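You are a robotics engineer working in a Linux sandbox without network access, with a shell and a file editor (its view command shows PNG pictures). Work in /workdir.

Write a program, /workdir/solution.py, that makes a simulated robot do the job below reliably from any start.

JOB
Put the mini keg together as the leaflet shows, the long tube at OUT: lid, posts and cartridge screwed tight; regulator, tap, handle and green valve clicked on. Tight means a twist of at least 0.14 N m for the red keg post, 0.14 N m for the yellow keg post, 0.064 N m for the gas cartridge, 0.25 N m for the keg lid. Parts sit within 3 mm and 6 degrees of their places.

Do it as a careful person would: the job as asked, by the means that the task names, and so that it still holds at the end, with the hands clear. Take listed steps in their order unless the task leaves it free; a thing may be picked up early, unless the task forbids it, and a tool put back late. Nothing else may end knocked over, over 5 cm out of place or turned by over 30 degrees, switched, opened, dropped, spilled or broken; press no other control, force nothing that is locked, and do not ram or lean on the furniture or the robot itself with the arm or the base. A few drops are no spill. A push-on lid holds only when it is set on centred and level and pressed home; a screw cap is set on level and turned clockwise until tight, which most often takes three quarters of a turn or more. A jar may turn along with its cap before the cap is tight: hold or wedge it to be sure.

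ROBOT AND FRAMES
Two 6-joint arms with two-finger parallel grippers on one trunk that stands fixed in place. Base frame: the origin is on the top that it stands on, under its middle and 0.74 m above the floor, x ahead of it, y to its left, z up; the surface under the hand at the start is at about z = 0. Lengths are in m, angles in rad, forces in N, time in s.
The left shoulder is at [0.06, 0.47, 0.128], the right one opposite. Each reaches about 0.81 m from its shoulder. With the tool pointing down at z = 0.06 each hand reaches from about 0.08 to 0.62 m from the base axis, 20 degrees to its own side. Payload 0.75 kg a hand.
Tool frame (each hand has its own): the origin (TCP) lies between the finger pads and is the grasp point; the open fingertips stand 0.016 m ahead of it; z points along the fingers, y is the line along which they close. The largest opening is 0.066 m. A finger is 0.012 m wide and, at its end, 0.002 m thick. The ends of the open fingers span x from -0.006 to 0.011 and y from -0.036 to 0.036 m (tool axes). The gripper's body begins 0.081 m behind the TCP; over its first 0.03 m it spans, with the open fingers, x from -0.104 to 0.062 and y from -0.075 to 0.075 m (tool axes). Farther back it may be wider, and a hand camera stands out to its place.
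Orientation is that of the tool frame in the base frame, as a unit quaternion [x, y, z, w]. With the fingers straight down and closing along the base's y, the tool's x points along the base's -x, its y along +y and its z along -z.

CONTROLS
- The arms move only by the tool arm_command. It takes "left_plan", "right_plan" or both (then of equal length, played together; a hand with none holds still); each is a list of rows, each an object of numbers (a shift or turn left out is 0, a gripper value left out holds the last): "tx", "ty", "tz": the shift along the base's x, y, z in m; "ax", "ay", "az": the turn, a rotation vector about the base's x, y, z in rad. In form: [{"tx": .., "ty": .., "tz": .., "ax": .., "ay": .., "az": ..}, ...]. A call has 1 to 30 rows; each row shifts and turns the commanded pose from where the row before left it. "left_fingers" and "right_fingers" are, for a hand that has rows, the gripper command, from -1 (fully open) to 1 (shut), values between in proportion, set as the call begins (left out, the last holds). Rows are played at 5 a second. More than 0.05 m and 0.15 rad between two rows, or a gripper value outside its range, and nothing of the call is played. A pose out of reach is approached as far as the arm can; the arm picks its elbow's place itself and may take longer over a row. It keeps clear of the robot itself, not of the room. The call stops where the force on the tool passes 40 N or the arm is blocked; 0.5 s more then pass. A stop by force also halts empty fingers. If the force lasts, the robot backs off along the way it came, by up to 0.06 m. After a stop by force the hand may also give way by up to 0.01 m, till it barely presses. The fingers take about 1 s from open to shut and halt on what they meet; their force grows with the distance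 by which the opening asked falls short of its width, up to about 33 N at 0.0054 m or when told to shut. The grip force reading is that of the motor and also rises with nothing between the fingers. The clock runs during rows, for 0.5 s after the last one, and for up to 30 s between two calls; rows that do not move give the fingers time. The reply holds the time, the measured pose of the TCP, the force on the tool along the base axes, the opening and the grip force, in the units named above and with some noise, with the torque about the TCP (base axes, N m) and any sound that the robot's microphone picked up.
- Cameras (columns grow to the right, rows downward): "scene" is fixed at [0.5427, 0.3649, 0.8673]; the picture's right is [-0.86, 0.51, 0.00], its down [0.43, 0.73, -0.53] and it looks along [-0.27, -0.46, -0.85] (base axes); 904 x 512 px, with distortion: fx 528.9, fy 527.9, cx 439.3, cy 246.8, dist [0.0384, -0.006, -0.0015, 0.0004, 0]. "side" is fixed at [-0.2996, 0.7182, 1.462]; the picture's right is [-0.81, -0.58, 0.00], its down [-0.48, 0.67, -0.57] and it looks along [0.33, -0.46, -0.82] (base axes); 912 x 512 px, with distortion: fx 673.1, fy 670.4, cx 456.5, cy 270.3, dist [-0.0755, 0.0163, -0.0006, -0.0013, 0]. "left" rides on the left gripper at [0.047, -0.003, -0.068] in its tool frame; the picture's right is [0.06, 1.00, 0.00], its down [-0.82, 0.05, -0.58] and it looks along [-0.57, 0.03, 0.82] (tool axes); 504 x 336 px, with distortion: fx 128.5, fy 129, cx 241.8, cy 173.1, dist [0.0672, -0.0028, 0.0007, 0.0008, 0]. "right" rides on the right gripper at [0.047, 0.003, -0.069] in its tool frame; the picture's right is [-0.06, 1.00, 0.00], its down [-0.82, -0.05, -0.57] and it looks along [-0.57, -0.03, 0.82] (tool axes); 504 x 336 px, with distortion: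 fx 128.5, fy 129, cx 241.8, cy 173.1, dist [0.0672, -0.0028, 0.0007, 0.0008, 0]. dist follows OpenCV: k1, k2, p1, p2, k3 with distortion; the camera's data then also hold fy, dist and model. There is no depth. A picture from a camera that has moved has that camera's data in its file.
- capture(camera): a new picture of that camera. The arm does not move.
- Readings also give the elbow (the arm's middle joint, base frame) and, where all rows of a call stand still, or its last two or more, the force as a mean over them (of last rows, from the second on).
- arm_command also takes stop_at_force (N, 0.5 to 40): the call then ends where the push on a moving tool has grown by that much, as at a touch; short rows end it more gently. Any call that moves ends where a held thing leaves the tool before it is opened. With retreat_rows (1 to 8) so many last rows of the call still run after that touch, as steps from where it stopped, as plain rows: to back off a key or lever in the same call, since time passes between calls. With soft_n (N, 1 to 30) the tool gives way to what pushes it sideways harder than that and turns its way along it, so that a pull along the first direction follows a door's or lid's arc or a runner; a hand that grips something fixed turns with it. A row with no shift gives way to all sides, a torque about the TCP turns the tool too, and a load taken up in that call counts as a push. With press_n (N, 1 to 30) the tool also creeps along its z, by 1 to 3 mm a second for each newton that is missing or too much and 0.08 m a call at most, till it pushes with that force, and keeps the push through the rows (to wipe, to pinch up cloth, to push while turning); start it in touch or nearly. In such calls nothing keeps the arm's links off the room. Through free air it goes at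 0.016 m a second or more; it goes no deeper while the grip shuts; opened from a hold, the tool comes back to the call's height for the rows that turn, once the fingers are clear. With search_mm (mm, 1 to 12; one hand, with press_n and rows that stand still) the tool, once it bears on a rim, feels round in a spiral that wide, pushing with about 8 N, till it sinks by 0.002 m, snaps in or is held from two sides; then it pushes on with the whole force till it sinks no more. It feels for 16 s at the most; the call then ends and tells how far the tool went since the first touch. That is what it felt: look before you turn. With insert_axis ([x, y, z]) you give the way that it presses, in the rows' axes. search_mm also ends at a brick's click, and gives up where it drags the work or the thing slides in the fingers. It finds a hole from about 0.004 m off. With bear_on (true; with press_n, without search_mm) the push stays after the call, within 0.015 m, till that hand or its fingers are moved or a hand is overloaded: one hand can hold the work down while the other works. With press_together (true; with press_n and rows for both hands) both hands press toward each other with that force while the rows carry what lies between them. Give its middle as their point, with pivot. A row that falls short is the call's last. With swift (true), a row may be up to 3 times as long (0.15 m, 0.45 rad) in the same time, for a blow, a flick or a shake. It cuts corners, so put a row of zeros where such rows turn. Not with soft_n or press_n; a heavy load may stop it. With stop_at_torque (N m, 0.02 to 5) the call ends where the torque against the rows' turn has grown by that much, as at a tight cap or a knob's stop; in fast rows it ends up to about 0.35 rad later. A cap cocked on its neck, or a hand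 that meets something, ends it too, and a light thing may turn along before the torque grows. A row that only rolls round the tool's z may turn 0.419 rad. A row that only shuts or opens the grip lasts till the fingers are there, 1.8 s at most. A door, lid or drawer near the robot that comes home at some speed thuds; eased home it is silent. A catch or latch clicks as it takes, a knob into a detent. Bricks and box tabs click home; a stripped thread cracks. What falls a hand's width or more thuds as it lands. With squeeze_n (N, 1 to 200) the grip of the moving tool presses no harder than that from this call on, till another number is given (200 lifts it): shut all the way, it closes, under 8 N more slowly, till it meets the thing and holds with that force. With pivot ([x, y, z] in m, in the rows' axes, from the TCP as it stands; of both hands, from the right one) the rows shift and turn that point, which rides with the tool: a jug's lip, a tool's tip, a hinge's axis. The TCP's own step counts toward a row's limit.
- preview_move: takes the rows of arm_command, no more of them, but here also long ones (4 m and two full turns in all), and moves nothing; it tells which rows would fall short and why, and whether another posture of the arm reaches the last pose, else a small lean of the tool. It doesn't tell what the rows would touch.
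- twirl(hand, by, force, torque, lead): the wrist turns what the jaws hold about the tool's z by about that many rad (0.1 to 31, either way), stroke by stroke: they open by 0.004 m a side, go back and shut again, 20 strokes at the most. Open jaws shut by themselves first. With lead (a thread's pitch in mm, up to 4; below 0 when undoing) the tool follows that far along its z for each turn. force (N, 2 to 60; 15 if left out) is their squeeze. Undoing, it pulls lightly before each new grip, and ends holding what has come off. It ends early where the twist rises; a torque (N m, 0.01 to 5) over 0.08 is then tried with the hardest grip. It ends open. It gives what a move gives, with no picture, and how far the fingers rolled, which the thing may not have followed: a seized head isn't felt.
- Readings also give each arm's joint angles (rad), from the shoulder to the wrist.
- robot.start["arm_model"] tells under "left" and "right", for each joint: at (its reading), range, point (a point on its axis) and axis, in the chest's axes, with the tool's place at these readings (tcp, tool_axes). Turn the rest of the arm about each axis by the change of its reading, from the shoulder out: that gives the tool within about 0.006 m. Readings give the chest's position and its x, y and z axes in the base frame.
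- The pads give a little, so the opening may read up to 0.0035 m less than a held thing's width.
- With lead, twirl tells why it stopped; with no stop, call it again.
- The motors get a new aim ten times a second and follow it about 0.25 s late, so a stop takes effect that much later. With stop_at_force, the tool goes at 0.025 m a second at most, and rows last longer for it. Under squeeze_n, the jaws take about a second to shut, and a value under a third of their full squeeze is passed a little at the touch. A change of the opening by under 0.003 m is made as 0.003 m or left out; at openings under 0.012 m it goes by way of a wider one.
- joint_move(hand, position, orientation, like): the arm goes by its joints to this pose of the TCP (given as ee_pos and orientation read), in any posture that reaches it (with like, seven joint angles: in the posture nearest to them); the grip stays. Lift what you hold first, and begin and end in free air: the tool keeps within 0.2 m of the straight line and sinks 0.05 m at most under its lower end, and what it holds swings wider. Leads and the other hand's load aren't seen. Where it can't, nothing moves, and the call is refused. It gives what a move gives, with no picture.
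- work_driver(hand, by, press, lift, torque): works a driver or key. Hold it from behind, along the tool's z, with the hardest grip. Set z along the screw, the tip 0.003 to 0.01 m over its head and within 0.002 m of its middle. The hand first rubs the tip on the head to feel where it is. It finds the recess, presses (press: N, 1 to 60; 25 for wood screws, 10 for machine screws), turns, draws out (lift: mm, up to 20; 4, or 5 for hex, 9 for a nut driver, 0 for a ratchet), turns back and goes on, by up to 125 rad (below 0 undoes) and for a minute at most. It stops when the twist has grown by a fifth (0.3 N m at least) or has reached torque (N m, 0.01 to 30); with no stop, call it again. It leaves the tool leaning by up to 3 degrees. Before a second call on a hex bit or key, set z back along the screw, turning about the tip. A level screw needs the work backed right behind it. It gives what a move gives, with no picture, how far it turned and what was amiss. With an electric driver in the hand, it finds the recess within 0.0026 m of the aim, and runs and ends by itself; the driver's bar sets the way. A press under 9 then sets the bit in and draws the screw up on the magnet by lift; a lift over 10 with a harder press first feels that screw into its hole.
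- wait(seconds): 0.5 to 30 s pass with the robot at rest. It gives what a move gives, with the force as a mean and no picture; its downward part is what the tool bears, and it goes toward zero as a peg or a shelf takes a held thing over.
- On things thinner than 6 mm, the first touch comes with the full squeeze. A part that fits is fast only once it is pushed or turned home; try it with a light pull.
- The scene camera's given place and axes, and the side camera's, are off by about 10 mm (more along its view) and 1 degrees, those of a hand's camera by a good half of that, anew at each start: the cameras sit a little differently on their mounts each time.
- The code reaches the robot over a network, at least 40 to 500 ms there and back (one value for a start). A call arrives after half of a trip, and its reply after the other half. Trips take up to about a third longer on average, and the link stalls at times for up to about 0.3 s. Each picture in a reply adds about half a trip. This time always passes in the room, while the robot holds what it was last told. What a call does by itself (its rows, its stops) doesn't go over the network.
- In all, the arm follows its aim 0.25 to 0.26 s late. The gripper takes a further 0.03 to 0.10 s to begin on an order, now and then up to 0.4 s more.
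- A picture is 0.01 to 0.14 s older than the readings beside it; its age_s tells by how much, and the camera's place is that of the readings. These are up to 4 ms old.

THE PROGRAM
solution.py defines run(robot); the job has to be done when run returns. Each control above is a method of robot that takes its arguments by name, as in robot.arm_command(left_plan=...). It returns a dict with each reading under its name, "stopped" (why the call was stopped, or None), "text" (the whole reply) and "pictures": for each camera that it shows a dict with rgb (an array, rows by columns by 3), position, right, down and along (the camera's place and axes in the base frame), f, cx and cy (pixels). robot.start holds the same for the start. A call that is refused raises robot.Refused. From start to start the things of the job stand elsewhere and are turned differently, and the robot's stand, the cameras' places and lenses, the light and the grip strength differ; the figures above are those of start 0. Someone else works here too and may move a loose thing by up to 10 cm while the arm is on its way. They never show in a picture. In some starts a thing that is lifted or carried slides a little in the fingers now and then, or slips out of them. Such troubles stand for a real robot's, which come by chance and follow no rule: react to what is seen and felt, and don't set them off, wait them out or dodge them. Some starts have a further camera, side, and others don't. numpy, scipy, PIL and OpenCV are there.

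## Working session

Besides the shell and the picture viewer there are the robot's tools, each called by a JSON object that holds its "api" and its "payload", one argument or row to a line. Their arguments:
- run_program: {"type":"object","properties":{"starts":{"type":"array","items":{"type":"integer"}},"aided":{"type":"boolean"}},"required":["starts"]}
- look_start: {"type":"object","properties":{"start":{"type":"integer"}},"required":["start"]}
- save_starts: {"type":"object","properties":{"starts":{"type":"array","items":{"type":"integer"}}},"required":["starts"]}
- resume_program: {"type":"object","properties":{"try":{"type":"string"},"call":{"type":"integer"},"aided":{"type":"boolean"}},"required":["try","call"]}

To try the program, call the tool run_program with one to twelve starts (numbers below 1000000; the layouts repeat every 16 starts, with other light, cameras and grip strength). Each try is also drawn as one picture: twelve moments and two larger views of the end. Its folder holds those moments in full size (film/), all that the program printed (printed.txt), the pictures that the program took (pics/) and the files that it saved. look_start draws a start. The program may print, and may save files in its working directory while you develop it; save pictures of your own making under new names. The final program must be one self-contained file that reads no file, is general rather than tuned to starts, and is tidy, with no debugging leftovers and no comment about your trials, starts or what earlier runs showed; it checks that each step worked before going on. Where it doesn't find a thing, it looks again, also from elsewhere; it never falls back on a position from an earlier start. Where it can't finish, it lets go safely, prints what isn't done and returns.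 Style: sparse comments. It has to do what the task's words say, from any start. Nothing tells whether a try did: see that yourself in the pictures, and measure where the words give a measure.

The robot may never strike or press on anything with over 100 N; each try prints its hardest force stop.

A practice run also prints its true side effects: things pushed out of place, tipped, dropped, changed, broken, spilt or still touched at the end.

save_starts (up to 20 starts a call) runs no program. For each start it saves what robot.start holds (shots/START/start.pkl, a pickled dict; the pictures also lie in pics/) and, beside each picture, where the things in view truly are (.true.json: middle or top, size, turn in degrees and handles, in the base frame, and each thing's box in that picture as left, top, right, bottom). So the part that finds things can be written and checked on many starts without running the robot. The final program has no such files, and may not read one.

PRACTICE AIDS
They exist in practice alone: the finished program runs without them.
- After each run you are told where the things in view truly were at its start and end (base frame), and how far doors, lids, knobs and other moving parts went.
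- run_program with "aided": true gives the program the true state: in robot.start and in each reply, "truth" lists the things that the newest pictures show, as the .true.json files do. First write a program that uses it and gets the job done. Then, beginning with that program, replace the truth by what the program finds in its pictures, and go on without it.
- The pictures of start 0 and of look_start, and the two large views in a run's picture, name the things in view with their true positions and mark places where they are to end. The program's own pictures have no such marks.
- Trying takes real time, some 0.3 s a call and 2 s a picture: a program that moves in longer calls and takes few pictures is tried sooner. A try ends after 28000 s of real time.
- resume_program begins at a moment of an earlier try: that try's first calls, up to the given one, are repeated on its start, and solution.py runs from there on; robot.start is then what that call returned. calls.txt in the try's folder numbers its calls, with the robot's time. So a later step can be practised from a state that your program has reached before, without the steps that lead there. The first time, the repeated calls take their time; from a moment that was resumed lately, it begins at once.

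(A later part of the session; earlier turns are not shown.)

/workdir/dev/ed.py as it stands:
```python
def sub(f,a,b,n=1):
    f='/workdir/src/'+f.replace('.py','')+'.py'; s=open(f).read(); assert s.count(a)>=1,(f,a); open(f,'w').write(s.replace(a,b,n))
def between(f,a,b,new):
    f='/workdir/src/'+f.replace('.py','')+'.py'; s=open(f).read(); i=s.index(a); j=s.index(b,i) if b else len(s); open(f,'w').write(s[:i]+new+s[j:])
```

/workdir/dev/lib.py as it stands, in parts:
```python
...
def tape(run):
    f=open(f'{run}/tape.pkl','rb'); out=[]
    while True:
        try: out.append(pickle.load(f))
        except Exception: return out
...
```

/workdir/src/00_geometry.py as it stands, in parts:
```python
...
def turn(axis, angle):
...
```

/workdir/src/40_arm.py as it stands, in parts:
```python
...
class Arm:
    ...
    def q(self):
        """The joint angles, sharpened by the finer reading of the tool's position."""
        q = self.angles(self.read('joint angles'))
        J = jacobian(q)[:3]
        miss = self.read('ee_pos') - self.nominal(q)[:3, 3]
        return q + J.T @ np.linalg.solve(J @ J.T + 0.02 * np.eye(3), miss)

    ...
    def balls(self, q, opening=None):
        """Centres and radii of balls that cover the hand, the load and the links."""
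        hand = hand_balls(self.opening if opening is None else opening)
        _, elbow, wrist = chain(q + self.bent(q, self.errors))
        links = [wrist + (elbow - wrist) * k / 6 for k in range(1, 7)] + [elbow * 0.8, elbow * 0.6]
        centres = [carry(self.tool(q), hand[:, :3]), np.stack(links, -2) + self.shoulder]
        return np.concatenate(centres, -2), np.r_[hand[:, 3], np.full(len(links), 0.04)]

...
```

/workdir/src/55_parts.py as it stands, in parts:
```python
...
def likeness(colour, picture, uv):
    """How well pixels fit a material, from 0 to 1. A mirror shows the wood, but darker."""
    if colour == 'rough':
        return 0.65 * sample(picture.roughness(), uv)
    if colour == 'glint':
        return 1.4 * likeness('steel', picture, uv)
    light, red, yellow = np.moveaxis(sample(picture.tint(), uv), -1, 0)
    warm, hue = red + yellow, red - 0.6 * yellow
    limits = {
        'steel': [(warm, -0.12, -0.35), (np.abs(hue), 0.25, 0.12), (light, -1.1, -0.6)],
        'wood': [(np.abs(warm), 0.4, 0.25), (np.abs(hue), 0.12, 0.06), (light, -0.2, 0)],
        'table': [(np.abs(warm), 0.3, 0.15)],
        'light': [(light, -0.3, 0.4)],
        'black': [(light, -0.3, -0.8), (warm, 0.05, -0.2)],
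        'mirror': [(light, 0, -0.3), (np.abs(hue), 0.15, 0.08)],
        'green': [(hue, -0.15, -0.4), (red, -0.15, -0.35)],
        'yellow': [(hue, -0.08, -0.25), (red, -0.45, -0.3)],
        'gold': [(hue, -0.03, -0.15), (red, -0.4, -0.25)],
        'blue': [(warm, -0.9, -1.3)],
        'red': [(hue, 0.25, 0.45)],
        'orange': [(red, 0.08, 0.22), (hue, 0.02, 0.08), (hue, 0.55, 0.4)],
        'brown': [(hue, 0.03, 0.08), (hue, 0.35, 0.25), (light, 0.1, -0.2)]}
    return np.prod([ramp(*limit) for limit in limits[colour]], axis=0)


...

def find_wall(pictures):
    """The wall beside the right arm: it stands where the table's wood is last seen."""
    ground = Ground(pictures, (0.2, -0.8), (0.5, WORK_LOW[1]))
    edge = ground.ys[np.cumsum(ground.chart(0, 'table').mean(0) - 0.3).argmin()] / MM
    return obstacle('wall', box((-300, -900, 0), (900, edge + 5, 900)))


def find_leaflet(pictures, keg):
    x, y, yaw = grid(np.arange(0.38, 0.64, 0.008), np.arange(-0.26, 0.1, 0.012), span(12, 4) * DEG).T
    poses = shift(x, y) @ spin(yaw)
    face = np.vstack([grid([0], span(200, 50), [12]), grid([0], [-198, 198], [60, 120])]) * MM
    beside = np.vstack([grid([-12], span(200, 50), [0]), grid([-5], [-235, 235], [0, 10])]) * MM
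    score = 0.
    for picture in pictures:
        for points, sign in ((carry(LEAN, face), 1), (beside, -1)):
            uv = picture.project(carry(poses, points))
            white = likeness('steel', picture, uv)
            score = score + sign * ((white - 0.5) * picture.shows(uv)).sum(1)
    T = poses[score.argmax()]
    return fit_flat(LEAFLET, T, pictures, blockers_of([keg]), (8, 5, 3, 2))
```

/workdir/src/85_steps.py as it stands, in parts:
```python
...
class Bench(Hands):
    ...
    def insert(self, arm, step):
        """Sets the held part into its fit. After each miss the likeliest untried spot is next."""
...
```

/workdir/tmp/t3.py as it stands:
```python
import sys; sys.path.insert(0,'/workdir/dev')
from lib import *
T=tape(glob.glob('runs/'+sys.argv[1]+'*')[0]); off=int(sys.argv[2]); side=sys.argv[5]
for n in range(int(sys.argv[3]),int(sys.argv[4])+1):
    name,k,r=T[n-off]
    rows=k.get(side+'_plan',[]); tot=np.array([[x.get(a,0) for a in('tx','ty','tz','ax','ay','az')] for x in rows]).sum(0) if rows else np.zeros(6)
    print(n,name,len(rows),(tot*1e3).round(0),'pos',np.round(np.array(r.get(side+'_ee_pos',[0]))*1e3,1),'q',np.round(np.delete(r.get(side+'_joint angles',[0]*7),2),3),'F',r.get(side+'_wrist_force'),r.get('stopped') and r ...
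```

```bash
cd /workdir && python - <<'E'
import sys; sys.path.insert(0,'dev')
from ed import *
sub('55_parts.py',"""        'table': [(np.abs(warm), 0.3, 0.15)],\n""","")
between('55_parts.py','def find_wall','def find_leaflet','')
sub('40_arm.py','''        links = [wrist + (elbow - wrist) * k / 6 for k in range(1, 7)] + [elbow * 0.8, elbow * 0.6]
''','''        corner = (turn(Z, q[..., 0]) @ turn(Y, q[..., 1]))[..., 2] * UPPER_ARM[2]
        links = [wrist + (elbow - wrist) * k / 6 for k in range(1, 7)] + [corner * k for k in (0.6, 0.8, 1)]
''')
E
awk '$1>=1010 && $1<=1252' runs/063_start87/log.txt | grep -v ' keg ' | cut -c1-200 | head -50; echo; awk '$1>=1110' runs/063_start93/log.txt | grep -v ' keg ' | cut -c1-200 | head -60
```

```text
1010 SAVED 10 t 1864.30
1010 ==== tap right cost 1.92 lean 60.00 depth 8.00 at [0.0 -0.0 11.0] yaw 0.00
1014 fit 0.59 0.53 [-2.4 1.0 -3.0 1.4 0.3 18.6]
1016 fit 0.49 0.39 [1.5 -0.0 0.1 -0.1 -0.4 8.8]
1018 fit 0.51 0.39 [0.5 -0.8 1.7 -0.0 0.4 -3.7]
1020 shut 28.00 30.00 32.90
1022 load 1 0.36 [-0.4 0.1 -0.8 -3.5 0.3 0.0] slid 0.39 [0.3 0.1 -1.4 -0.0 19.6 0.1] 27.80
1024 watch 3.66 [39.1 32.8 141.1] 103.05
1027 load 2 0.39 [-0.5 -0.4 -1.3 36.7 17.5 43.2] slid 0.43 [0.2 -0.3 -2.2 -47.8 -7.3 -5.3] 27.20
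1030 load 2 0.34 [-1.7 -0.0 -0.2 -40.1 -11.6 -21.4] slid 0.37 [1.1 -0.2 -4.6 -4.6 40.8 22.0] 27.20
1039 try [0.0 0.0] from [-0.4 -0.4 19.4] to [-0.7 0.1 19.1] mouth 17.50 [0.3 -2.4 6.4] False
1043 load 2 0.38 [-1.9 -0.3 -0.5 -5.6 -26.6 19.7] slid 0.45 [-0.0 -0.4 -2.7 17.5 52.4 36.9] 27.10
1043 SLID
1054 try [0.2 0.0] from [1.2 -0.1 20.3] to [0.9 0.8 16.6] mouth 17.50 [-3.6 -7.9 5.1] False
1057 load 2 0.26 [-1.1 -0.5 -0.2 0.7 -35.0 35.3] slid 0.55 [-0.3 -0.4 -3.0 44.7 66.1 62.3] 27.00
1057 SLID
1057 upright 3.36
1071 try [0.2 -0.2] from [0.8 0.2 20.4] to [0.7 0.5 17.7] mouth 17.50 [-4.0 -6.0 8.5] False
1074 load 2 0.24 [-0.9 -0.1 0.1 2.2 7.8 10.5] slid 0.49 [0.3 -0.3 -4.4 78.0 58.7 68.8] 26.90
1074 SLID
1082 try [0.0 -0.5] from [0.1 -0.2 19.7] to [-0.2 0.0 18.1] mouth 17.50 [-1.1 -4.5 4.1] False
1085 load 2 0.24 [0.2 -0.1 0.1 -23.1 39.1 -9.8] slid 0.51 [0.3 -0.1 -4.3 22.8 55.2 33.1] 26.90
1085 SLID
1094 try [0.2 -0.8] from [0.9 -0.7 20.2] to [-0.6 -0.1 17.8] mouth 17.50 [-5.3 -12.3 10.0] False
1100 load 2 0.37 [-1.8 -0.2 -0.6 1.8 31.3 12.5] slid 0.48 [0.3 -0.2 -4.6 16.3 55.4 30.0] 26.90
1100 SLID
1108 try [0.5 -1.0] from [0.2 -1.7 20.4] to [-0.6 -0.5 17.4] mouth 17.50 [-3.9 -8.0 6.6] False
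1111 load 2 0.24 [0.2 -0.1 0.0 -6.5 29.7 5.7] slid 0.48 [0.3 -0.2 -4.5 24.3 55.2 29.7] 26.80
1111 SLID
1122 try [0.8 -1.0] from [1.3 -1.0 21.2] to [1.9 1.4 19.7] mouth 17.50 [-0.6 -6.6 11.2] False
1127 load 2 0.25 [-0.4 -0.2 -0.5 36.9 8.2 33.0] slid 0.49 [0.2 -0.1 -4.7 -28.0 55.6 1.2] 26.80
1127 SLID
1142 try [0.8 -1.0] from [0.8 -0.1 22.5] to [0.7 -0.1 18.6] mouth 17.50 [-4.9 -8.7 8.8] False
1146 load 2 0.21 [0.7 -0.0 -0.7 28.0 36.0 23.7] slid 0.49 [0.2 0.1 -4.6 -14.6 57.9 -1.9] 26.80
1146 SLID
1155 try [0.5 -1.2] from [-1.6 -0.2 20.9] to [-0.8 -0.3 16.8] mouth 17.50 [-3.7 -6.7 5.8] False
1158 load 2 0.21 [0.4 0.0 -0.1 13.5 40.0 9.1] slid 0.50 [0.3 -0.3 -4.8 -27.2 55.6 4.2] 26.80
1158 SLID
1162 try [0.8 -1.2] from [0.5 -1.2 21.3] to [-0.5 -0.6 17.5] mouth 17.50 [-2.4 -4.1 6.9] False
1169 load 2 0.30 [-0.9 0.0 -0.4 1.7 -59.9 6.9] slid 0.49 [0.1 0.0 -4.4 -19.2 59.2 -0.5] 26.80
1169 SLID
1176 try [1.0 -1.2] from [1.1 -1.4 19.7] to [0.4 -0.1 17.8] mouth 17.50 [-5.4 -9.4 11.2] False
1180 load 2 0.26 [-0.1 0.3 -1.0 50.3 -20.3 8.9] slid 0.44 [-0.2 0.6 -4.1 -0.8 61.3 -18.6] 26.80
1180 SLID
1180 upright 3.24
1191 try [-0.8 1.5] from [-0.7 2.1 20.4] to [0.1 1.4 17.9] mouth 17.50 [-4.7 -12.2 11.3] False
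1193 TROUBLE the tap does not go in
1201 load 1 0.52 [-1.9 -0.3 -1.2 -6.6 11.7 8.2] slid 0.73 [-0.9 -0.3 -2.0 0.7 57.3 16.1] 26.80
1201 SLID
1202 SHORT [1.1 -2.2 4.4] 13.00

1110 SAVED 12 t 1886.00
1110 ==== handle right cost 4.05 lean 67.50 depth 13.50 at [0.0 0.0 40.0] yaw 90.00
1113 fit 0.59 0.62 [-0.2 0.2 0.0 -0.7 -0.3 8.2]
1115 fit 0.60 0.63 [0.3 -0.2 0.1 0.2 0.1 -2.3]
1117 fit 0.60 0.63 [-0.1 -0.1 -0.1 0.2 0.1 -0.6]
1119 shut 22.20 23.60 32.90
1121 load 1 0.59 [-0.4 0.0 0.2 -1.2 1.6 3.0] slid 0.60 [-1.4 0.0 2.2 5.1 127.1 8.6] 22.20
1122 watch 4.88 [100.1 119.3 90.3] 92.06
1125 load 2 0.46 [-0.5 0.0 0.6 -1.6 3.9 3.5] slid 0.47 [0.2 0.0 -1.8 -5.8 -77.9 3.0] 22.20
1128 load 2 0.50 [-0.1 0.0 -1.0 -3.1 -46.7 3.0] slid 0.50 [0.0 0.0 -1.1 -4.0 -53.2 3.2] 22.20
1138 try [0.0 0.0] from [-0.3 -0.2 12.5] to [1.8 3.0 9.9] mouth 10.50 [-2.6 -2.4 8.7] False
1142 load 2 0.49 [-0.3 -0.1 -1.1 5.0 -44.5 -4.9] slid 0.50 [-0.2 -0.1 -1.2 6.0 -51.6 -4.7] 22.20
1142 upright 3.30
1152 try [0.0 0.0] from [-0.3 -0.2 13.3] to [1.5 0.4 10.6] mouth 10.50 [-3.2 -4.2 5.9] False
1158 load 2 0.47 [-0.2 -0.1 -1.5 6.8 -58.3 -5.1] slid 0.47 [-0.1 -0.1 -1.6 7.7 -65.9 -4.7] 22.20
1170 try [-0.2 0.0] from [-1.0 0.1 13.6] to [0.9 1.3 10.1] mouth 10.50 [-3.2 -4.0 10.9] False
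1176 load 2 0.45 [-0.4 -0.2 -1.6 15.5 -40.4 -15.9] slid 0.46 [-0.3 -0.2 -1.8 19.1 -49.0 -15.5] 22.20
1186 try [-0.2 -0.2] from [0.3 -0.4 14.4] to [1.1 1.3 10.5] mouth 10.50 [-1.8 -3.9 7.1] False
1189 load 2 0.47 [-0.5 -0.2 -1.3 13.8 -29.8 -17.2] slid 0.48 [-0.4 -0.2 -1.4 16.3 -37.5 -16.7] 22.20
1197 try [-0.2 -0.2] from [-0.2 -0.5 14.8] to [0.1 0.6 11.0] mouth 10.50 [-2.6 -4.2 7.6] False
1201 load 2 0.49 [-0.6 -0.2 -1.2 11.5 -24.7 -16.2] slid 0.50 [-0.5 -0.2 -1.3 13.8 -30.7 -15.9] 22.20
1212 try [-0.5 -0.5] from [-0.6 -1.3 13.8] to [0.1 0.5 10.7] mouth 10.50 [-1.8 -3.3 4.3] False
1217 load 2 0.48 [-0.4 -0.2 -1.7 12.9 -41.4 -13.6] slid 0.48 [-0.3 -0.2 -1.8 15.0 -45.6 -13.1] 22.20
1223 try [-0.5 -0.8] from [-0.4 -0.5 12.4] to [-0.1 -0.4 10.7] mouth 10.50 [-1.8 -2.3 7.0] False
1230 load 2 0.47 [-0.4 -0.2 -1.7 13.5 -44.0 -13.7] slid 0.48 [-0.3 -0.2 -1.8 15.6 -48.7 -13.1] 22.20
1239 try [-0.8 -0.8] from [-0.7 -0.9 14.3] to [-0.5 -0.5 10.6] mouth 10.50 [-2.7 -2.5 7.3] False
1243 load 2 0.46 [-0.4 -0.2 -1.7 12.8 -41.0 -12.5] slid 0.47 [-0.3 -0.2 -1.8 14.8 -47.1 -12.5] 22.20
1252 try [-0.2 -1.5] from [-0.0 -1.9 12.8] to [0.5 -1.5 10.7] mouth 10.50 [-1.6 -2.7 5.7] False
1255 load 2 0.43 [-0.3 -0.2 -2.1 13.4 -54.8 -11.6] slid 0.45 [-1.2 -0.1 -2.9 0.3 34.2 -17.9] 22.20
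1268 try [-1.8 0.2] from [-2.0 0.7 12.8] to [-0.9 1.7 10.5] mouth 10.50 [-3.1 -5.3 7.9] False
1273 load 2 0.49 [-0.5 -0.2 -1.3 11.1 -28.7 -14.0] slid 0.51 [-0.5 -0.2 -1.4 11.4 -34.2 -14.3] 22.20
1282 try [-1.8 -0.8] from [-1.8 -0.2 12.6] to [-1.4 0.2 11.0] mouth 10.50 [-2.1 -2.9 5.1] False
1286 load 2 0.42 [0.1 -0.2 -1.8 8.9 -9.6 -14.4] slid 0.46 [-0.4 -0.2 -1.8 13.3 -47.7 -11.1] 22.20
1286 SLID
1298 try [-1.5 -1.8] from [-1.9 -2.4 13.4] to [-1.1 -1.5 11.0] mouth 10.50 [-2.4 -2.9 8.3] False
1302 TROUBLE the handle does not go in
1307 load 1 0.60 [-0.7 -0.2 -0.4 5.1 6.8 -13.8] slid 0.63 [-1.7 -0.2 1.5 -16.4 133.2 -24.2] 22.20
1308 SHORT [3.2 -1.8 3.2] 13.00
1310 SHORT [3.9 -2.1 4.0] 13.00
1319 look handle [443.2 -471.7 14.1] 0.68 0.58 [444.0 -468.2 13.2] 0.05 err [-4, -3, 2] tilt 86
1319 ==== handle right cost 1.35 lean 52.50 depth 11.00 at [0.0 0.0 40.0] yaw 60.00
1321 fit 0.75 0.62 [0.4 0.3 0.1 -0.0 -0.0 8.3]
1323 fit 0.75 0.64 [0.0 -0.1 0.2 -0.2 -0.5 -4.3]
1325 fit 0.74 0.64 [-0.0 -0.0 -0.0 -0.1 -0.3 -0.1]
1331 shut 22.20 23.60 32.80
1333 load 1 0.60 [0.1 0.1 0.0 -7.1 -3.5 8.8] slid 0.60 [0.2 0.1 -0.1 -8.4 -7.2 9.2] 22.20
1334 watch 4.67 [100.1 119.3 90.3] 73.93
1337 load 2 0.55 [0.8 0.1 -1.6 -10.5 -45.2 6.0] slid 0.56 [0.8 0.1 -1.7 -11.8 -47.7 5.5] 22.20
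1340 load 2 0.55 [0.5 0.1 -0.9 -9.7 -26.6 7.6] slid 0.55 [0.5 0.1 -0.9 -11.0 -27.8 7.6] 22.20
1349 try [0.0 0.0] from [-0.6 0.9 12.5] to [0.9 1.0 9.7] mouth 10.50 [-0.4 -1.2 5.3] False
1352 load 2 0.60 [0.7 0.1 -0.7 -7.8 1.1 9.1] slid 0.60 [0.8 0.1 -0.7 -7.4 3.9 10.5] 22.20
1352 upright 3.26
1361 try [-0.2 -0.2] from [-0.1 -0.3 13.4] to [0.5 0.5 9.0] mouth 10.50 [-2.1 0.8 11.0] False
1366 load 2 0.58 [0.2 0.1 -0.4 -4.9 -20.6 4.2] slid 0.59 [0.2 0.1 -0.3 -5.0 -22.3 4.3] 22.20
1380 try [-0.2 -0.2] from [-0.4 0.2 14.3] to [1.5 0.8 9.8] mouth 10.50 [-3.4 -4.6 8.5] False
1385 load 2 0.58 [0.4 0.1 -0.4 -2.8 -6.8 3.0] slid 0.59 [0.5 0.1 -0.4 -3.3 0.6 4.4] 22.20
1393 try [-0.5 -0.2] from [-0.3 -0.5 12.6] to [0.6 0.1 8.6] mouth 10.50 [-1.3 -2.9 7.6] False
1397 load 2 0.62 [0.2 0.1 -0.0 -2.5 -12.1 2.6] slid 0.62 [0.2 0.1 -0.1 -2.9 -13.7 2.8] 22.20
1409 try [-0.8 -0.5] from [-0.9 -0.3 12.1] to [0.7 -0.4 1.4] mouth 10.50 [-2.4 -4.1 6.9] True
1410 press 10 [0.2 3.9 18.4]
```

```bash
cd /workdir && cat dev/sheet.py; python dev/sheet.py 063_start87 1025 1075
```

```text
import sys; sys.path.insert(0,'/workdir/dev')
from lib import *
# usage: sheet.py rundir [from [to [pattern]]]
run=glob.glob('/workdir/runs/'+sys.argv[1]+'*')[0]; a=int(sys.argv[2]) if len(sys.argv)>2 else 0; b=int(sys.argv[3]) if len(sys.argv)>3 else 99999
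fs=[f for f in sorted(glob.glob(run+'/my/*'+(sys.argv[4] if len(sys.argv)>4 else '')+'*.png')) if a<=int(os.path.basename(f)[:4])<=b][:15]
if fs: montage([cv2.imread(f)[...,::-1] for f in fs],3 if len(fs)>4 else 2); print(len(fs))
10
```

View /workdir/tmp/a.png

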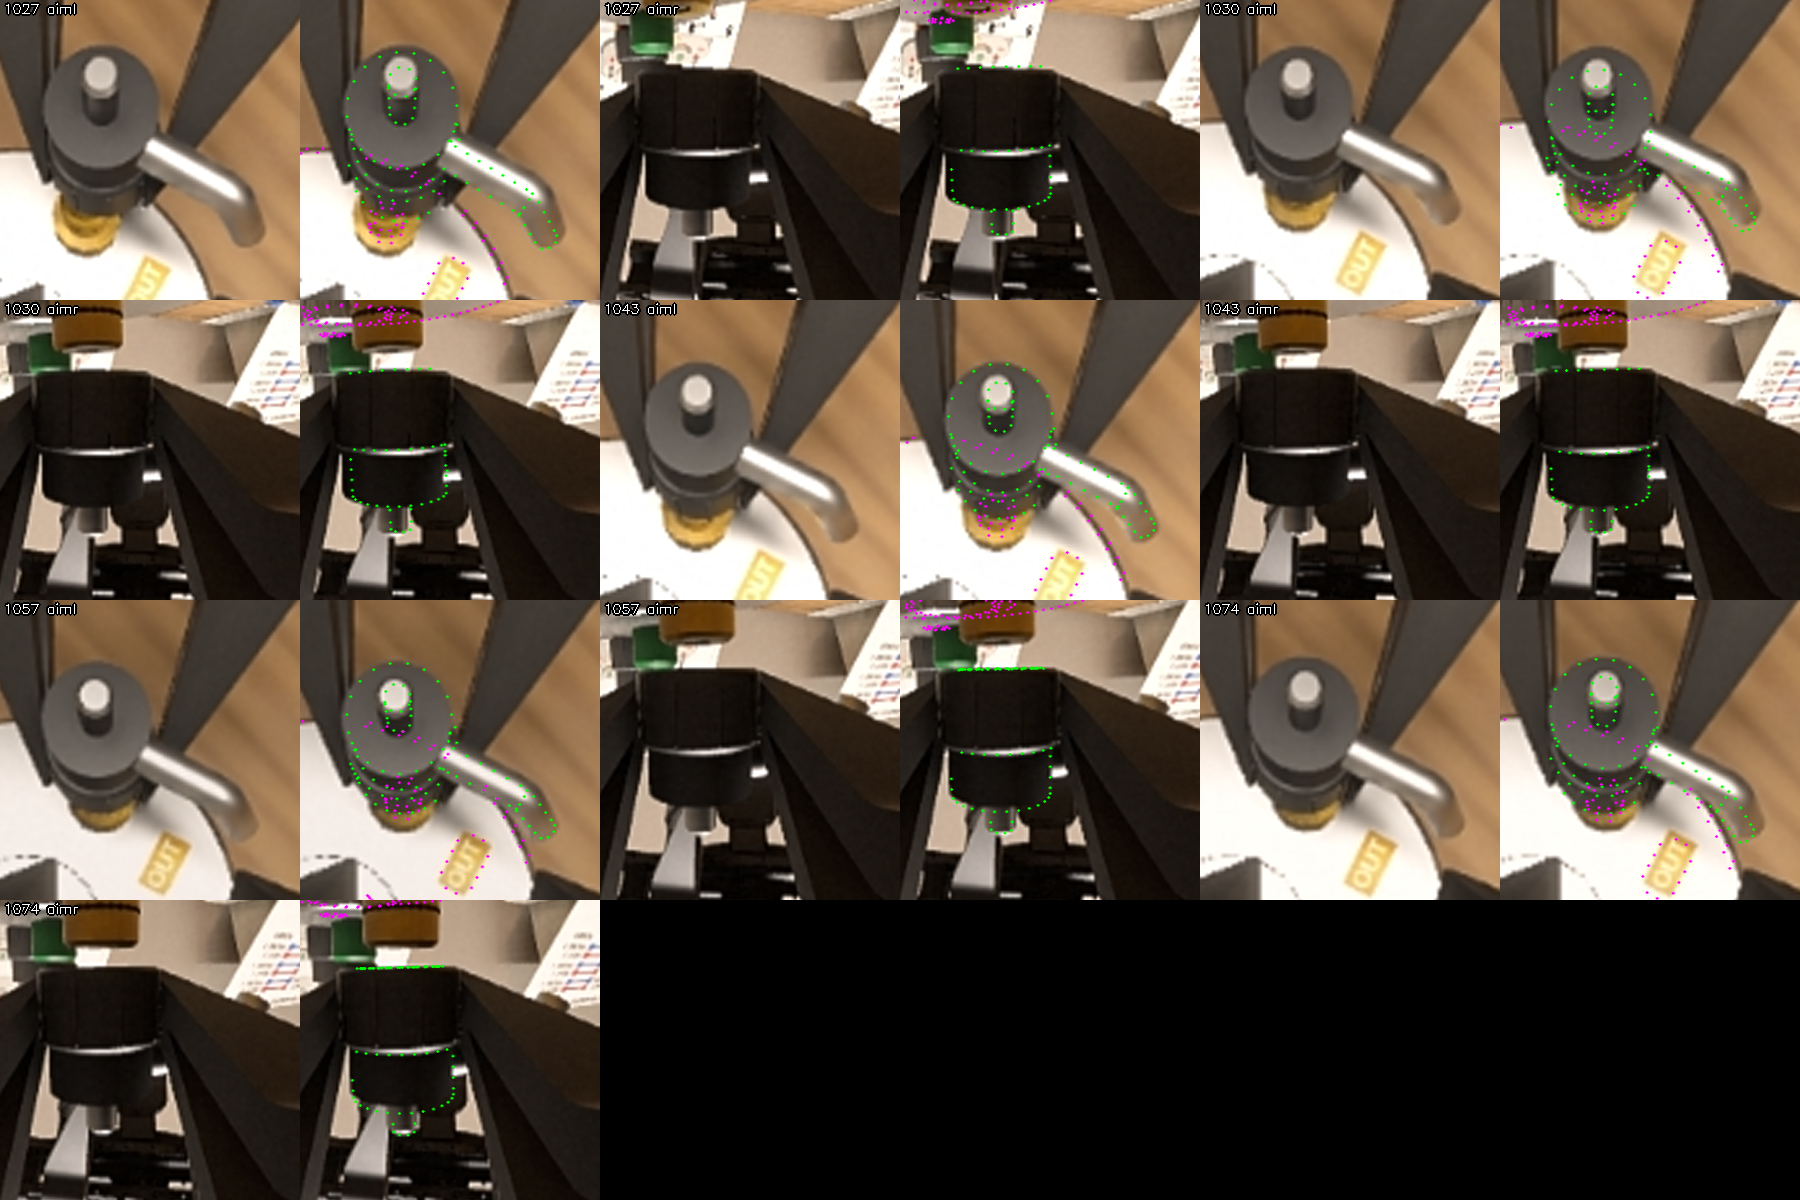

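```bash
cd /workdir && awk '$1>=360 && $1<=611' runs/063_start90/log.txt | grep -v ' load 2\|touch' | awk '$2!="keg" || ($5+0>2 || $6>2 || $6<-2 || $10+0>25 || $10+0<-25)' | cut -c1-200 | head -60; grep TRUTH runs/063_start90/log.txt | cut -c1-150; python - <<'E'
import sys; sys.path.insert(0,'/workdir/dev')
from lib import *
last=None
for n,(c,k,r) in enumerate(tape('runs/063_start90')):
    if c=='capture':
        for t in r.get('truth') or []:
            if t['name']=='mini keg':
                v=(*t['centre'][:2],t['yaw'])
                if last is None or abs(v[0]-last[0])+abs(v[1]-last[1])>0.0025 or abs(v[2]-last[2])>1.5: print(n,v); last=v
E
```

```text
 365 try [0.0 0.0] from [0.3 -0.5 9.2] to [2.5 -4.5 4.3] mouth 6.50 [1.7 -3.1 -4.9] True
 366 press 10 [3.9 -7.4 10.6]
 367 press 15 [4.7 -9.0 13.8]
 368 press 20 [5.2 -8.9 16.4]
 369 press 25 [4.5 -6.1 22.7]
 370 press 29 [5.2 -8.0 28.4]
 371 HEARD snap
 371 press 33 [3.0 -4.0 34.7]
 375 SHORT [0.4 -1.8 14.4] 13.00
 375 TROUBLE something holds the hand up
 378 SHORT [-1.3 -3.3 6.0] 13.00
 383 SAVED 3 t 701.10
 383 ==== short tube right cost 6.02 lean 52.50 depth 2.50 at [-0.0 0.0 35.0] yaw 225.00
 386 fit 0.57 0.63 [-0.4 1.2 -0.6 -0.0 0.0 0.0]
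 387 SHORT [-1.8 -2.9 7.0] 13.00
 388 fit 0.58 0.65 [0.7 0.5 -0.3 0.2 -0.1 0.0]
 391 SHORT [-1.8 -2.7 6.6] 13.00
 394 shut 9.40 12.00 32.70
 395 SHORT [-2.2 -2.8 6.4] 13.00
 396 load 1 0.53 [-0.3 -0.3 0.2 11.1 1.7 -16.1] slid 0.66 [-1.8 -0.4 3.3 -4.9 93.5 -27.0] 9.40
 397 watch 7.06 [-14.5 82.1 99.7] 97.37
 400 SLID
 401 SHORT [-2.2 -3.4 6.5] 13.00
 403 upright 5.46
 429 try [0.0 0.0] from [0.6 0.6 38.4] to [0.6 1.2 34.1] mouth 34.00 [1.2 0.1 5.2] False
 434 upright 3.65
 449 try [0.0 -0.2] from [-0.1 -0.1 38.6] to [-0.6 0.9 32.6] mouth 34.00 [2.5 2.5 2.8] False
 452 keg 0.55 315 [-0.7 2.2 0.4 4.2 2.1 0.4]
 452 upright 4.01
 473 try [0.0 -0.2] from [0.2 0.1 39.5] to [-0.5 0.2 34.2] mouth 34.00 [-1.6 -1.4 5.2] False
 476 keg 0.54 315 [-1.2 2.1 0.4 5.4 1.8 3.4]
 476 SLID
 476 upright 5.68
 477 SHORT [-1.0 -0.6 -4.5] 13.00
 498 try [0.2 -0.5] from [0.7 -0.6 38.0] to [0.4 -0.8 27.8] mouth 34.00 [-2.6 -1.8 5.5] False
 523 try [0.2 -0.2] from [0.1 -0.1 39.0] to [0.5 0.4 25.7] mouth 34.00 [-1.7 -1.1 5.4] False
 543 try [-0.5 -0.8] from [-0.6 -1.0 37.9] to [0.5 0.7 26.4] mouth 34.00 [-1.5 0.3 7.1] False
 547 upright 4.75
 548 SHORT [-1.3 -0.8 -3.8] 13.00
 570 try [-0.8 -1.0] from [-0.6 -0.6 38.7] to [-1.0 -0.0 33.1] mouth 34.00 [-4.1 -0.5 3.9] False
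 603 try [0.0 -1.2] from [-0.2 -1.2 39.2] to [0.3 0.5 24.7] mouth 34.00 [-0.9 -1.2 5.2] True
 605 IN seen [-0.3 -1.0 23.9]
 606 SHORT [-0.9 2.0 6.0] 13.00
 606 sink 7.24 [-0.9 2.0 -1.2] [6.7 5.9 2.8]
 609 SHORT [-0.8 -2.4 -6.4] 13.00
 611 flange 0.89 0.06 [-0.3 -1.8 0.0]
 611 TRUTH short tube [-57.7 -0.0 108.0] yaw -169.00 tilt 0 keg [414.0 -109.0 63.0] -166.00 0 
 611 SAVED 4 t 929.30
 611 ==== long tube left cost 2.70 lean -52.50 depth 8.00 at [-0.0 0.0 84.0] yaw 225.00
 218 TRUTH gasket [0.0 0.0 115.0] yaw -62.00 tilt 0 keg [414.0 -109.0 63.0] -166.00 0 
 255 TRUTH lid [0.0 0.0 129.0] yaw -67.00 tilt 0 keg [414.0 -109.0 63.0] -166.00 0 
 317 TRUTH lid [0.0 0.0 125.0] yaw -71.00 tilt 0 keg [414.0 -109.0 63.0] -166.00 0 
 611 TRUTH short tube [-57.7 -0.0 108.0] yaw -169.00 tilt 0 keg [414.0 -109.0 63.0] -166.00 0 
 664 TRUTH long tube [58.7 -0.2 73.0] yaw -21.00 tilt 0 keg [414.0 -109.0 63.0] -166.00 0 
 717 TRUTH poppet [-56.8 -0.3 132.0] yaw 139.00 tilt 0 keg [414.0 -109.0 63.0] -166.00 0 
 764 TRUTH poppet [57.7 0.0 132.0] yaw -142.00 tilt 0 keg [414.0 -109.0 63.0] -166.00 0 
 771 TRUTH poppet [-56.8 -0.3 132.0] yaw 139.00 tilt 0 keg [414.0 -109.0 63.0] -166.00 0 
 829 TRUTH red post [-57.5 0.9 134.0] yaw -76.00 tilt 0 keg [414.0 -109.0 63.0] -166.00 0 
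 968 TRUTH red post [-57.7 -1.0 129.0] yaw -78.00 tilt 0 keg [414.0 -110.0 63.0] -167.00 0 
 974 TRUTH poppet [57.5 0.1 132.0] yaw -143.00 tilt 0 keg [414.0 -110.0 63.0] -167.00 0 
1023 TRUTH yellow post [58.5 -0.2 134.0] yaw 150.00 tilt 0 keg [414.0 -110.0 63.0] -167.00 0 
1111 TRUTH yellow post [58.5 -0.2 129.0] yaw 149.00 tilt 0 keg [414.0 -110.0 63.0] -167.00 0 
1240 TRUTH cartridge [-58.5 0.2 194.0] yaw 140.00 tilt 0 keg [414.0 -110.0 63.0] -167.00 0 
1394 TRUTH cartridge [-58.3 -0.9 191.0] yaw 138.00 tilt 0 keg [417.0 -121.0 63.0] -175.00 0 
1 (0.414, -0.109, -166.0)
1262 (0.414, -0.111, -168.0)
1331 (0.415, -0.114, -170.0)
1355 (0.416, -0.117, -172.0)
1379 (0.417, -0.119, -174.0)
```

```bash
cd /workdir && python tmp/t3.py 063_start90 0 361 388 right | grep -v capture | cut -c1-170; python tmp/t3.py 063_start90 0 361 380 left | grep -v capture | cut -c1-170; python - <<'E'
import sys; sys.path.insert(0,'/workdir/dev')
from lib import *
T=tape('runs/063_start90'); print(T[365][1]); print(T[365][2]['text'][:1500])
E
```

```text
361 arm_command 0 [0. 0. 0. 0. 0. 0.] pos [ 401.6 -160.8  154. ] q [0.414 0.18  1.855 1.037 1.009 1.332] F [-0.3, -1.2, 1.9] None
362 arm_command 0 [0. 0. 0. 0. 0. 0.] pos [ 401.5 -160.8  153.9] q [0.415 0.18  1.855 1.037 1.009 1.332] F [0.2, -0.7, 0.6] None
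363 arm_command 0 [0. 0. 0. 0. 0. 0.] pos [ 401.5 -160.7  153.4] q [0.415 0.18  1.855 1.037 1.009 1.332] F [0.0, -0.6, 1.7] None
364 arm_command 0 [0. 0. 0. 0. 0. 0.] pos [ 401.5 -160.7  153.2] q [0.415 0.18  1.855 1.037 1.009 1.332] F [0.3, -0.7, 1.6] None
365 arm_command 0 [0. 0. 0. 0. 0. 0.] pos [ 401.1 -160.4  152. ] q [0.415 0.183 1.857 1.038 1.007 1.333] F [0.0, -0.3, -0.3] stopped in row 3 (left hand): 
366 arm_command 0 [0. 0. 0. 0. 0. 0.] pos [ 401.1 -160.3  152. ] q [0.415 0.183 1.857 1.038 1.007 1.335] F [-0.1, 0.9, -1.1] None
367 arm_command 0 [0. 0. 0. 0. 0. 0.] pos [ 401.1 -160.3  152.1] q [0.415 0.183 1.857 1.038 1.007 1.335] F [-0.1, -0.3, -0.1] None
368 arm_command 0 [0. 0. 0. 0. 0. 0.] pos [ 401.1 -160.3  152.1] q [0.415 0.183 1.857 1.038 1.007 1.335] F [-0.9, -0.2, -0.2] None
369 arm_command 0 [0. 0. 0. 0. 0. 0.] pos [ 401.1 -160.2  152.1] q [0.415 0.183 1.857 1.038 1.007 1.335] F [-0.3, -0.7, -0.5] None
370 arm_command 0 [0. 0. 0. 0. 0. 0.] pos [ 401.1 -160.2  152.1] q [0.415 0.183 1.857 1.038 1.007 1.335] F [0.1, 0.4, -0.1] None
371 arm_command 0 [0. 0. 0. 0. 0. 0.] pos [ 401.1 -160.2  152.2] q [0.415 0.183 1.857 1.038 1.009 1.335] F [-0.2, 0.4, -0.7] None
372 arm_command 0 [0. 0. 0. 0. 0. 0.] pos [ 401.1 -160.2  152.2] q [0.415 0.183 1.857 1.038 1.009 1.335] F [0.3, -0.1, 0.5] None
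373 arm_command 0 [0. 0. 0. 0. 0. 0.] pos [ 401.1 -160.2  152.2] q [0.415 0.183 1.857 1.038 1.009 1.335] F [-0.1, 0.0, 0.9] None
374 arm_command 0 [0. 0. 0. 0. 0. 0.] pos [ 401.1 -160.2  152.2] q [0.415 0.183 1.857 1.038 1.009 1.335] F [-1.0, 0.2, -1.0] None
375 arm_command 0 [0. 0. 0. 0. 0. 0.] pos [ 401.1 -160.2  152.2] q [0.415 0.183 1.855 1.038 1.009 1.335] F [0.3, -0.3, -0.2] None
376 arm_command 2 [ -1.  -4.   8.  -0. -12.   8.] pos [ 400.6 -162.8  154.3] q [0.412 0.175 1.857 1.028 1.016 1.339] F [3.1, 1.6, -2.3] None
377 arm_command 1 [0. 0. 0. 0. 0. 0.] pos [ 400.4 -163.1  154.1] q [0.412 0.175 1.857 1.025 1.016 1.34 ] F [2.8, 1.2, -2.7] None
378 arm_command 7 [ -2. -28.  20. -10.  -3.  -0.] pos [ 400.3 -189.4  176.1] q [0.349 0.112 1.857 0.981 1.093 1.36 ] F [4.6, 3.0, -0.7] None
379 arm_command 0 [0. 0. 0. 0. 0. 0.] pos [ 400.2 -189.5  176.1] q [0.349 0.112 1.859 0.981 1.093 1.36 ] F [4.4, 0.9, -0.7] None
380 arm_command 17 [  -76.  -237.   140.  -984. -1157.  1205.] pos [ 325.3 -426.   319.1] q [ 0.159 -0.449  1.728  0.007  1.567 -0.023] F [0.6, -0.2, -1.4] None
381 joint_move 0 [0. 0. 0. 0. 0. 0.] pos [ 325.3 -426.5  319.2] q [ 0.157 -0.449  1.728  0.007  1.569 -0.024] F [1.1, 0.5, -1.5] None
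382 arm_command 0 [0. 0. 0. 0. 0. 0.] pos [ 324.9 -426.7  320.2] q [ 0.157 -0.45   1.724  0.007  1.571 -0.024] F [0.4, 0.7, -0.9] None
384 arm_command 0 [0. 0. 0. 0. 0. 0.] pos [ 324.8 -427.1  321.5] q [ 0.155 -0.452  1.723  0.007  1.571 -0.026] F [1.3, 0.6, -0.7] None
385 arm_command 25 [ 115.  561. -253.  169. -588.  725.] pos [438.5 128.6  61.9] q [ 1.072  0.876  1.009 -0.607  0.421  0.623] F [-3.1, -5.7, 1.8] None
387 arm_command 7 [ 12.   9. -12.  -4.   1.  -8.] pos [447.5 140.3  50. ] q [ 1.068  0.96   0.881 -0.548  0.457  0.552] F [-4.1, -6.2, 1.0] None
361 arm_command 2 [-0. -0. -0. -2. -0. -0.] pos [ 412.2 -101.4  153.2] q [ 1.007  0.607  1.183  0.094  0.438 -0.101] F [-3.8, 7.4, 4.6] None
362 arm_command 2 [-0. -0. -0. -2. -0. -0.] pos [ 412.3 -102.3  153. ] q [ 1.007  0.607  1.189  0.094  0.422 -0.096] F [-2.9, 8.0, 6.5] None
363 arm_command 3 [ 0. -0. -7.  9.  6.  0.] pos [ 412.5 -102.3  151.4] q [ 1.007  0.611  1.189  0.101  0.419 -0.101] F [-6.2, 10.4, 6.6] None
364 arm_command 3 [ 0. -0. -2.  2.  1. -0.] pos [ 412.6 -102.7  151.3] q [ 1.007  0.613  1.189  0.105  0.417 -0.113] F [-6.2, 9.4, 5.9] None
365 arm_command 3 [0. 0. 0. 0. 0. 0.] pos [ 413.5 -105.5  147.5] q [ 1.     0.611  1.234  0.209  0.323 -0.208] F [1.7, -3.1, -4.9] stopped in row 3 (left hand): 
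366 arm_command 3 [ -3.   4. -24.  43.  25.  -4.] pos [ 413.6 -105.4  147.4] q [ 1.002  0.609  1.237  0.195  0.316 -0.197] F [3.9, -7.4, 10.6] None
367 arm_command 3 [ -2.   2. -14.  25.  15.  -2.] pos [ 413.5 -105.3  147.4] q [ 1.     0.609  1.239  0.22   0.316 -0.223] F [4.7, -9.0, 13.8] None
368 arm_command 3 [ -2.   3. -14.  25.  16.  -2.] pos [ 413.5 -105.   147.1] q [ 1.002  0.609  1.237  0.194  0.319 -0.197] F [5.2, -8.9, 16.4] None
369 arm_command 3 [ -2.   3. -14.  25.  16.  -2.] pos [ 413.2 -104.5  145.1] q [ 1.     0.611  1.243  0.204  0.318 -0.211] F [4.5, -6.1, 22.7] None
370 arm_command 3 [ -2.   3. -11.  20.  12.  -1.] pos [ 413.1 -104.2  145. ] q [ 1.     0.609  1.243  0.208  0.319 -0.216] F [5.2, -8.0, 28.4] None
371 arm_command 3 [ -2.   3. -11.  20.  13.  -1.] pos [ 412.8 -103.8  144.1] q [ 1.     0.609  1.246  0.202  0.319 -0.211] F [3.0, -4.0, 34.7] None
372 arm_command 4 [  13.  -17.  106. -181. -120.    9.] pos [ 412.5 -104.   143.9] q [ 1.002  0.609  1.246  0.194  0.319 -0.202] F [2.9, -4.5, -8.8] None
373 arm_command 2 [-0. -0. -0.  1.  0.  1.] pos [ 412.4 -104.   143.9] q [ 1.002  0.609  1.246  0.192  0.319 -0.202] F [2.1, -4.7, -9.4] None
374 arm_command 1 [ 0.  0. -0.  0.  0.  0.] pos [ 412.3 -103.9  143.7] q [ 1.002  0.609  1.244  0.204  0.321 -0.213] F [-1.4, 0.6, -0.9] None
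375 arm_command 7 [-11.  23.  21.  -8.  -4.  -1.] pos [401.5 -85.3 173.1] q [ 1.     0.497  1.356  0.222  0.291 -0.234] F [3.4, -5.4, -1.3] None
376 arm_command 0 [0. 0. 0. 0. 0. 0.] pos [401.5 -85.2 173.3] q [ 1.     0.497  1.356  0.222  0.291 -0.232] F [3.8, -5.0, -0.5] None
377 arm_command 0 [0. 0. 0. 0. 0. 0.] pos [401.5 -85.2 173.6] q [ 1.     0.496  1.356  0.222  0.291 -0.232] F [3.5, -4.1, -0.5] None
378 arm_command 0 [0. 0. 0. 0. 0. 0.] pos [401.6 -84.9 173.7] q [ 1.     0.496  1.356  0.222  0.291 -0.232] F [3.7, -5.0, -0.5] None
379 arm_command 2 [  0.  -3.   8. -17. -12.   1.] pos [402.4 -86.  177.7] q [ 1.     0.494  1.347  0.218  0.293 -0.23 ] F [-0.1, -1.5, -3.3] None
380 arm_command 0 [0. 0. 0. 0. 0. 0.] pos [402.6 -86.4 180. ] q [ 1.     0.492  1.346  0.218  0.293 -0.23 ] F [0.6, -2.1, -1.7] None
{'left_plan': [{'tx': 0.0, 'ty': 5.551115123125783e-17, 'tz': 0.0, 'ax': 0.0, 'ay': 0.0, 'az': 0.0}, {'tx': 0.0, 'ty': 5.551115123125783e-17, 'tz': 0.0, 'ax': 0.0, 'ay': 0.0, 'az': 0.0}, {'tx': 0.0, 'ty': 5.551115123125783e-17, 'tz': 0.0, 'ax': 0.0, 'ay': 0.0, 'az': 0.0}], 'press_n': 22, 'search_mm': 3, 'insert_axis': [0, 0, -1]}
clock: 672.9
left_ee_pos: [0.4135, -0.1055, 0.1475]
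left_orientation: [0.44, 0.765, -0.249, 0.4]
left_wrist_force: [1.7, -3.1, -4.9]
left_mean force: [-0.3, 0.73, 9.87]
left_torque: [-0.26, -0.18, 0.06]
left_opening: 0.0162
left_grasp_force: 33.4
left_joint angles: [1.0, 0.611, 0.0, 1.234, 0.209, 0.323, -0.208]
left_elbow: [0.1791, 0.284, 0.3399]
right_ee_pos: [0.4011, -0.1604, 0.152]
right_orientation: [0.604, 0.669, 0.307, -0.305]
right_wrist_force: [0.0, -0.3, -0.3]
right_mean force: [-0.34, -0.41, 0.85]
right_torque: [0.03, -0.05, -0.07]
right_opening: 0.0661
right_grasp_force: 0.0
right_joint angles: [0.415, 0.183, 0.0, 1.857, 1.038, 1.007, 1.333]
right_elbow: [0.1631, -0.424, 0.4118]
left joints allow a turn about the tool's z of: [2.793, -3.316]
the left tool went since the first touch: [0.0014, -0.0019, -0.0037]
chest position: [-0.0001, 0.0001, 0.1281]
chest axes: [[1.0, 0.0, -0.0001], [0.0, 1.0, 0.0], [0.0001, 0.0, 1.0]]
stopped in row 3 (left hand): it sank and bears again, or is held from two sides; the commanded pose is now the measured one
```

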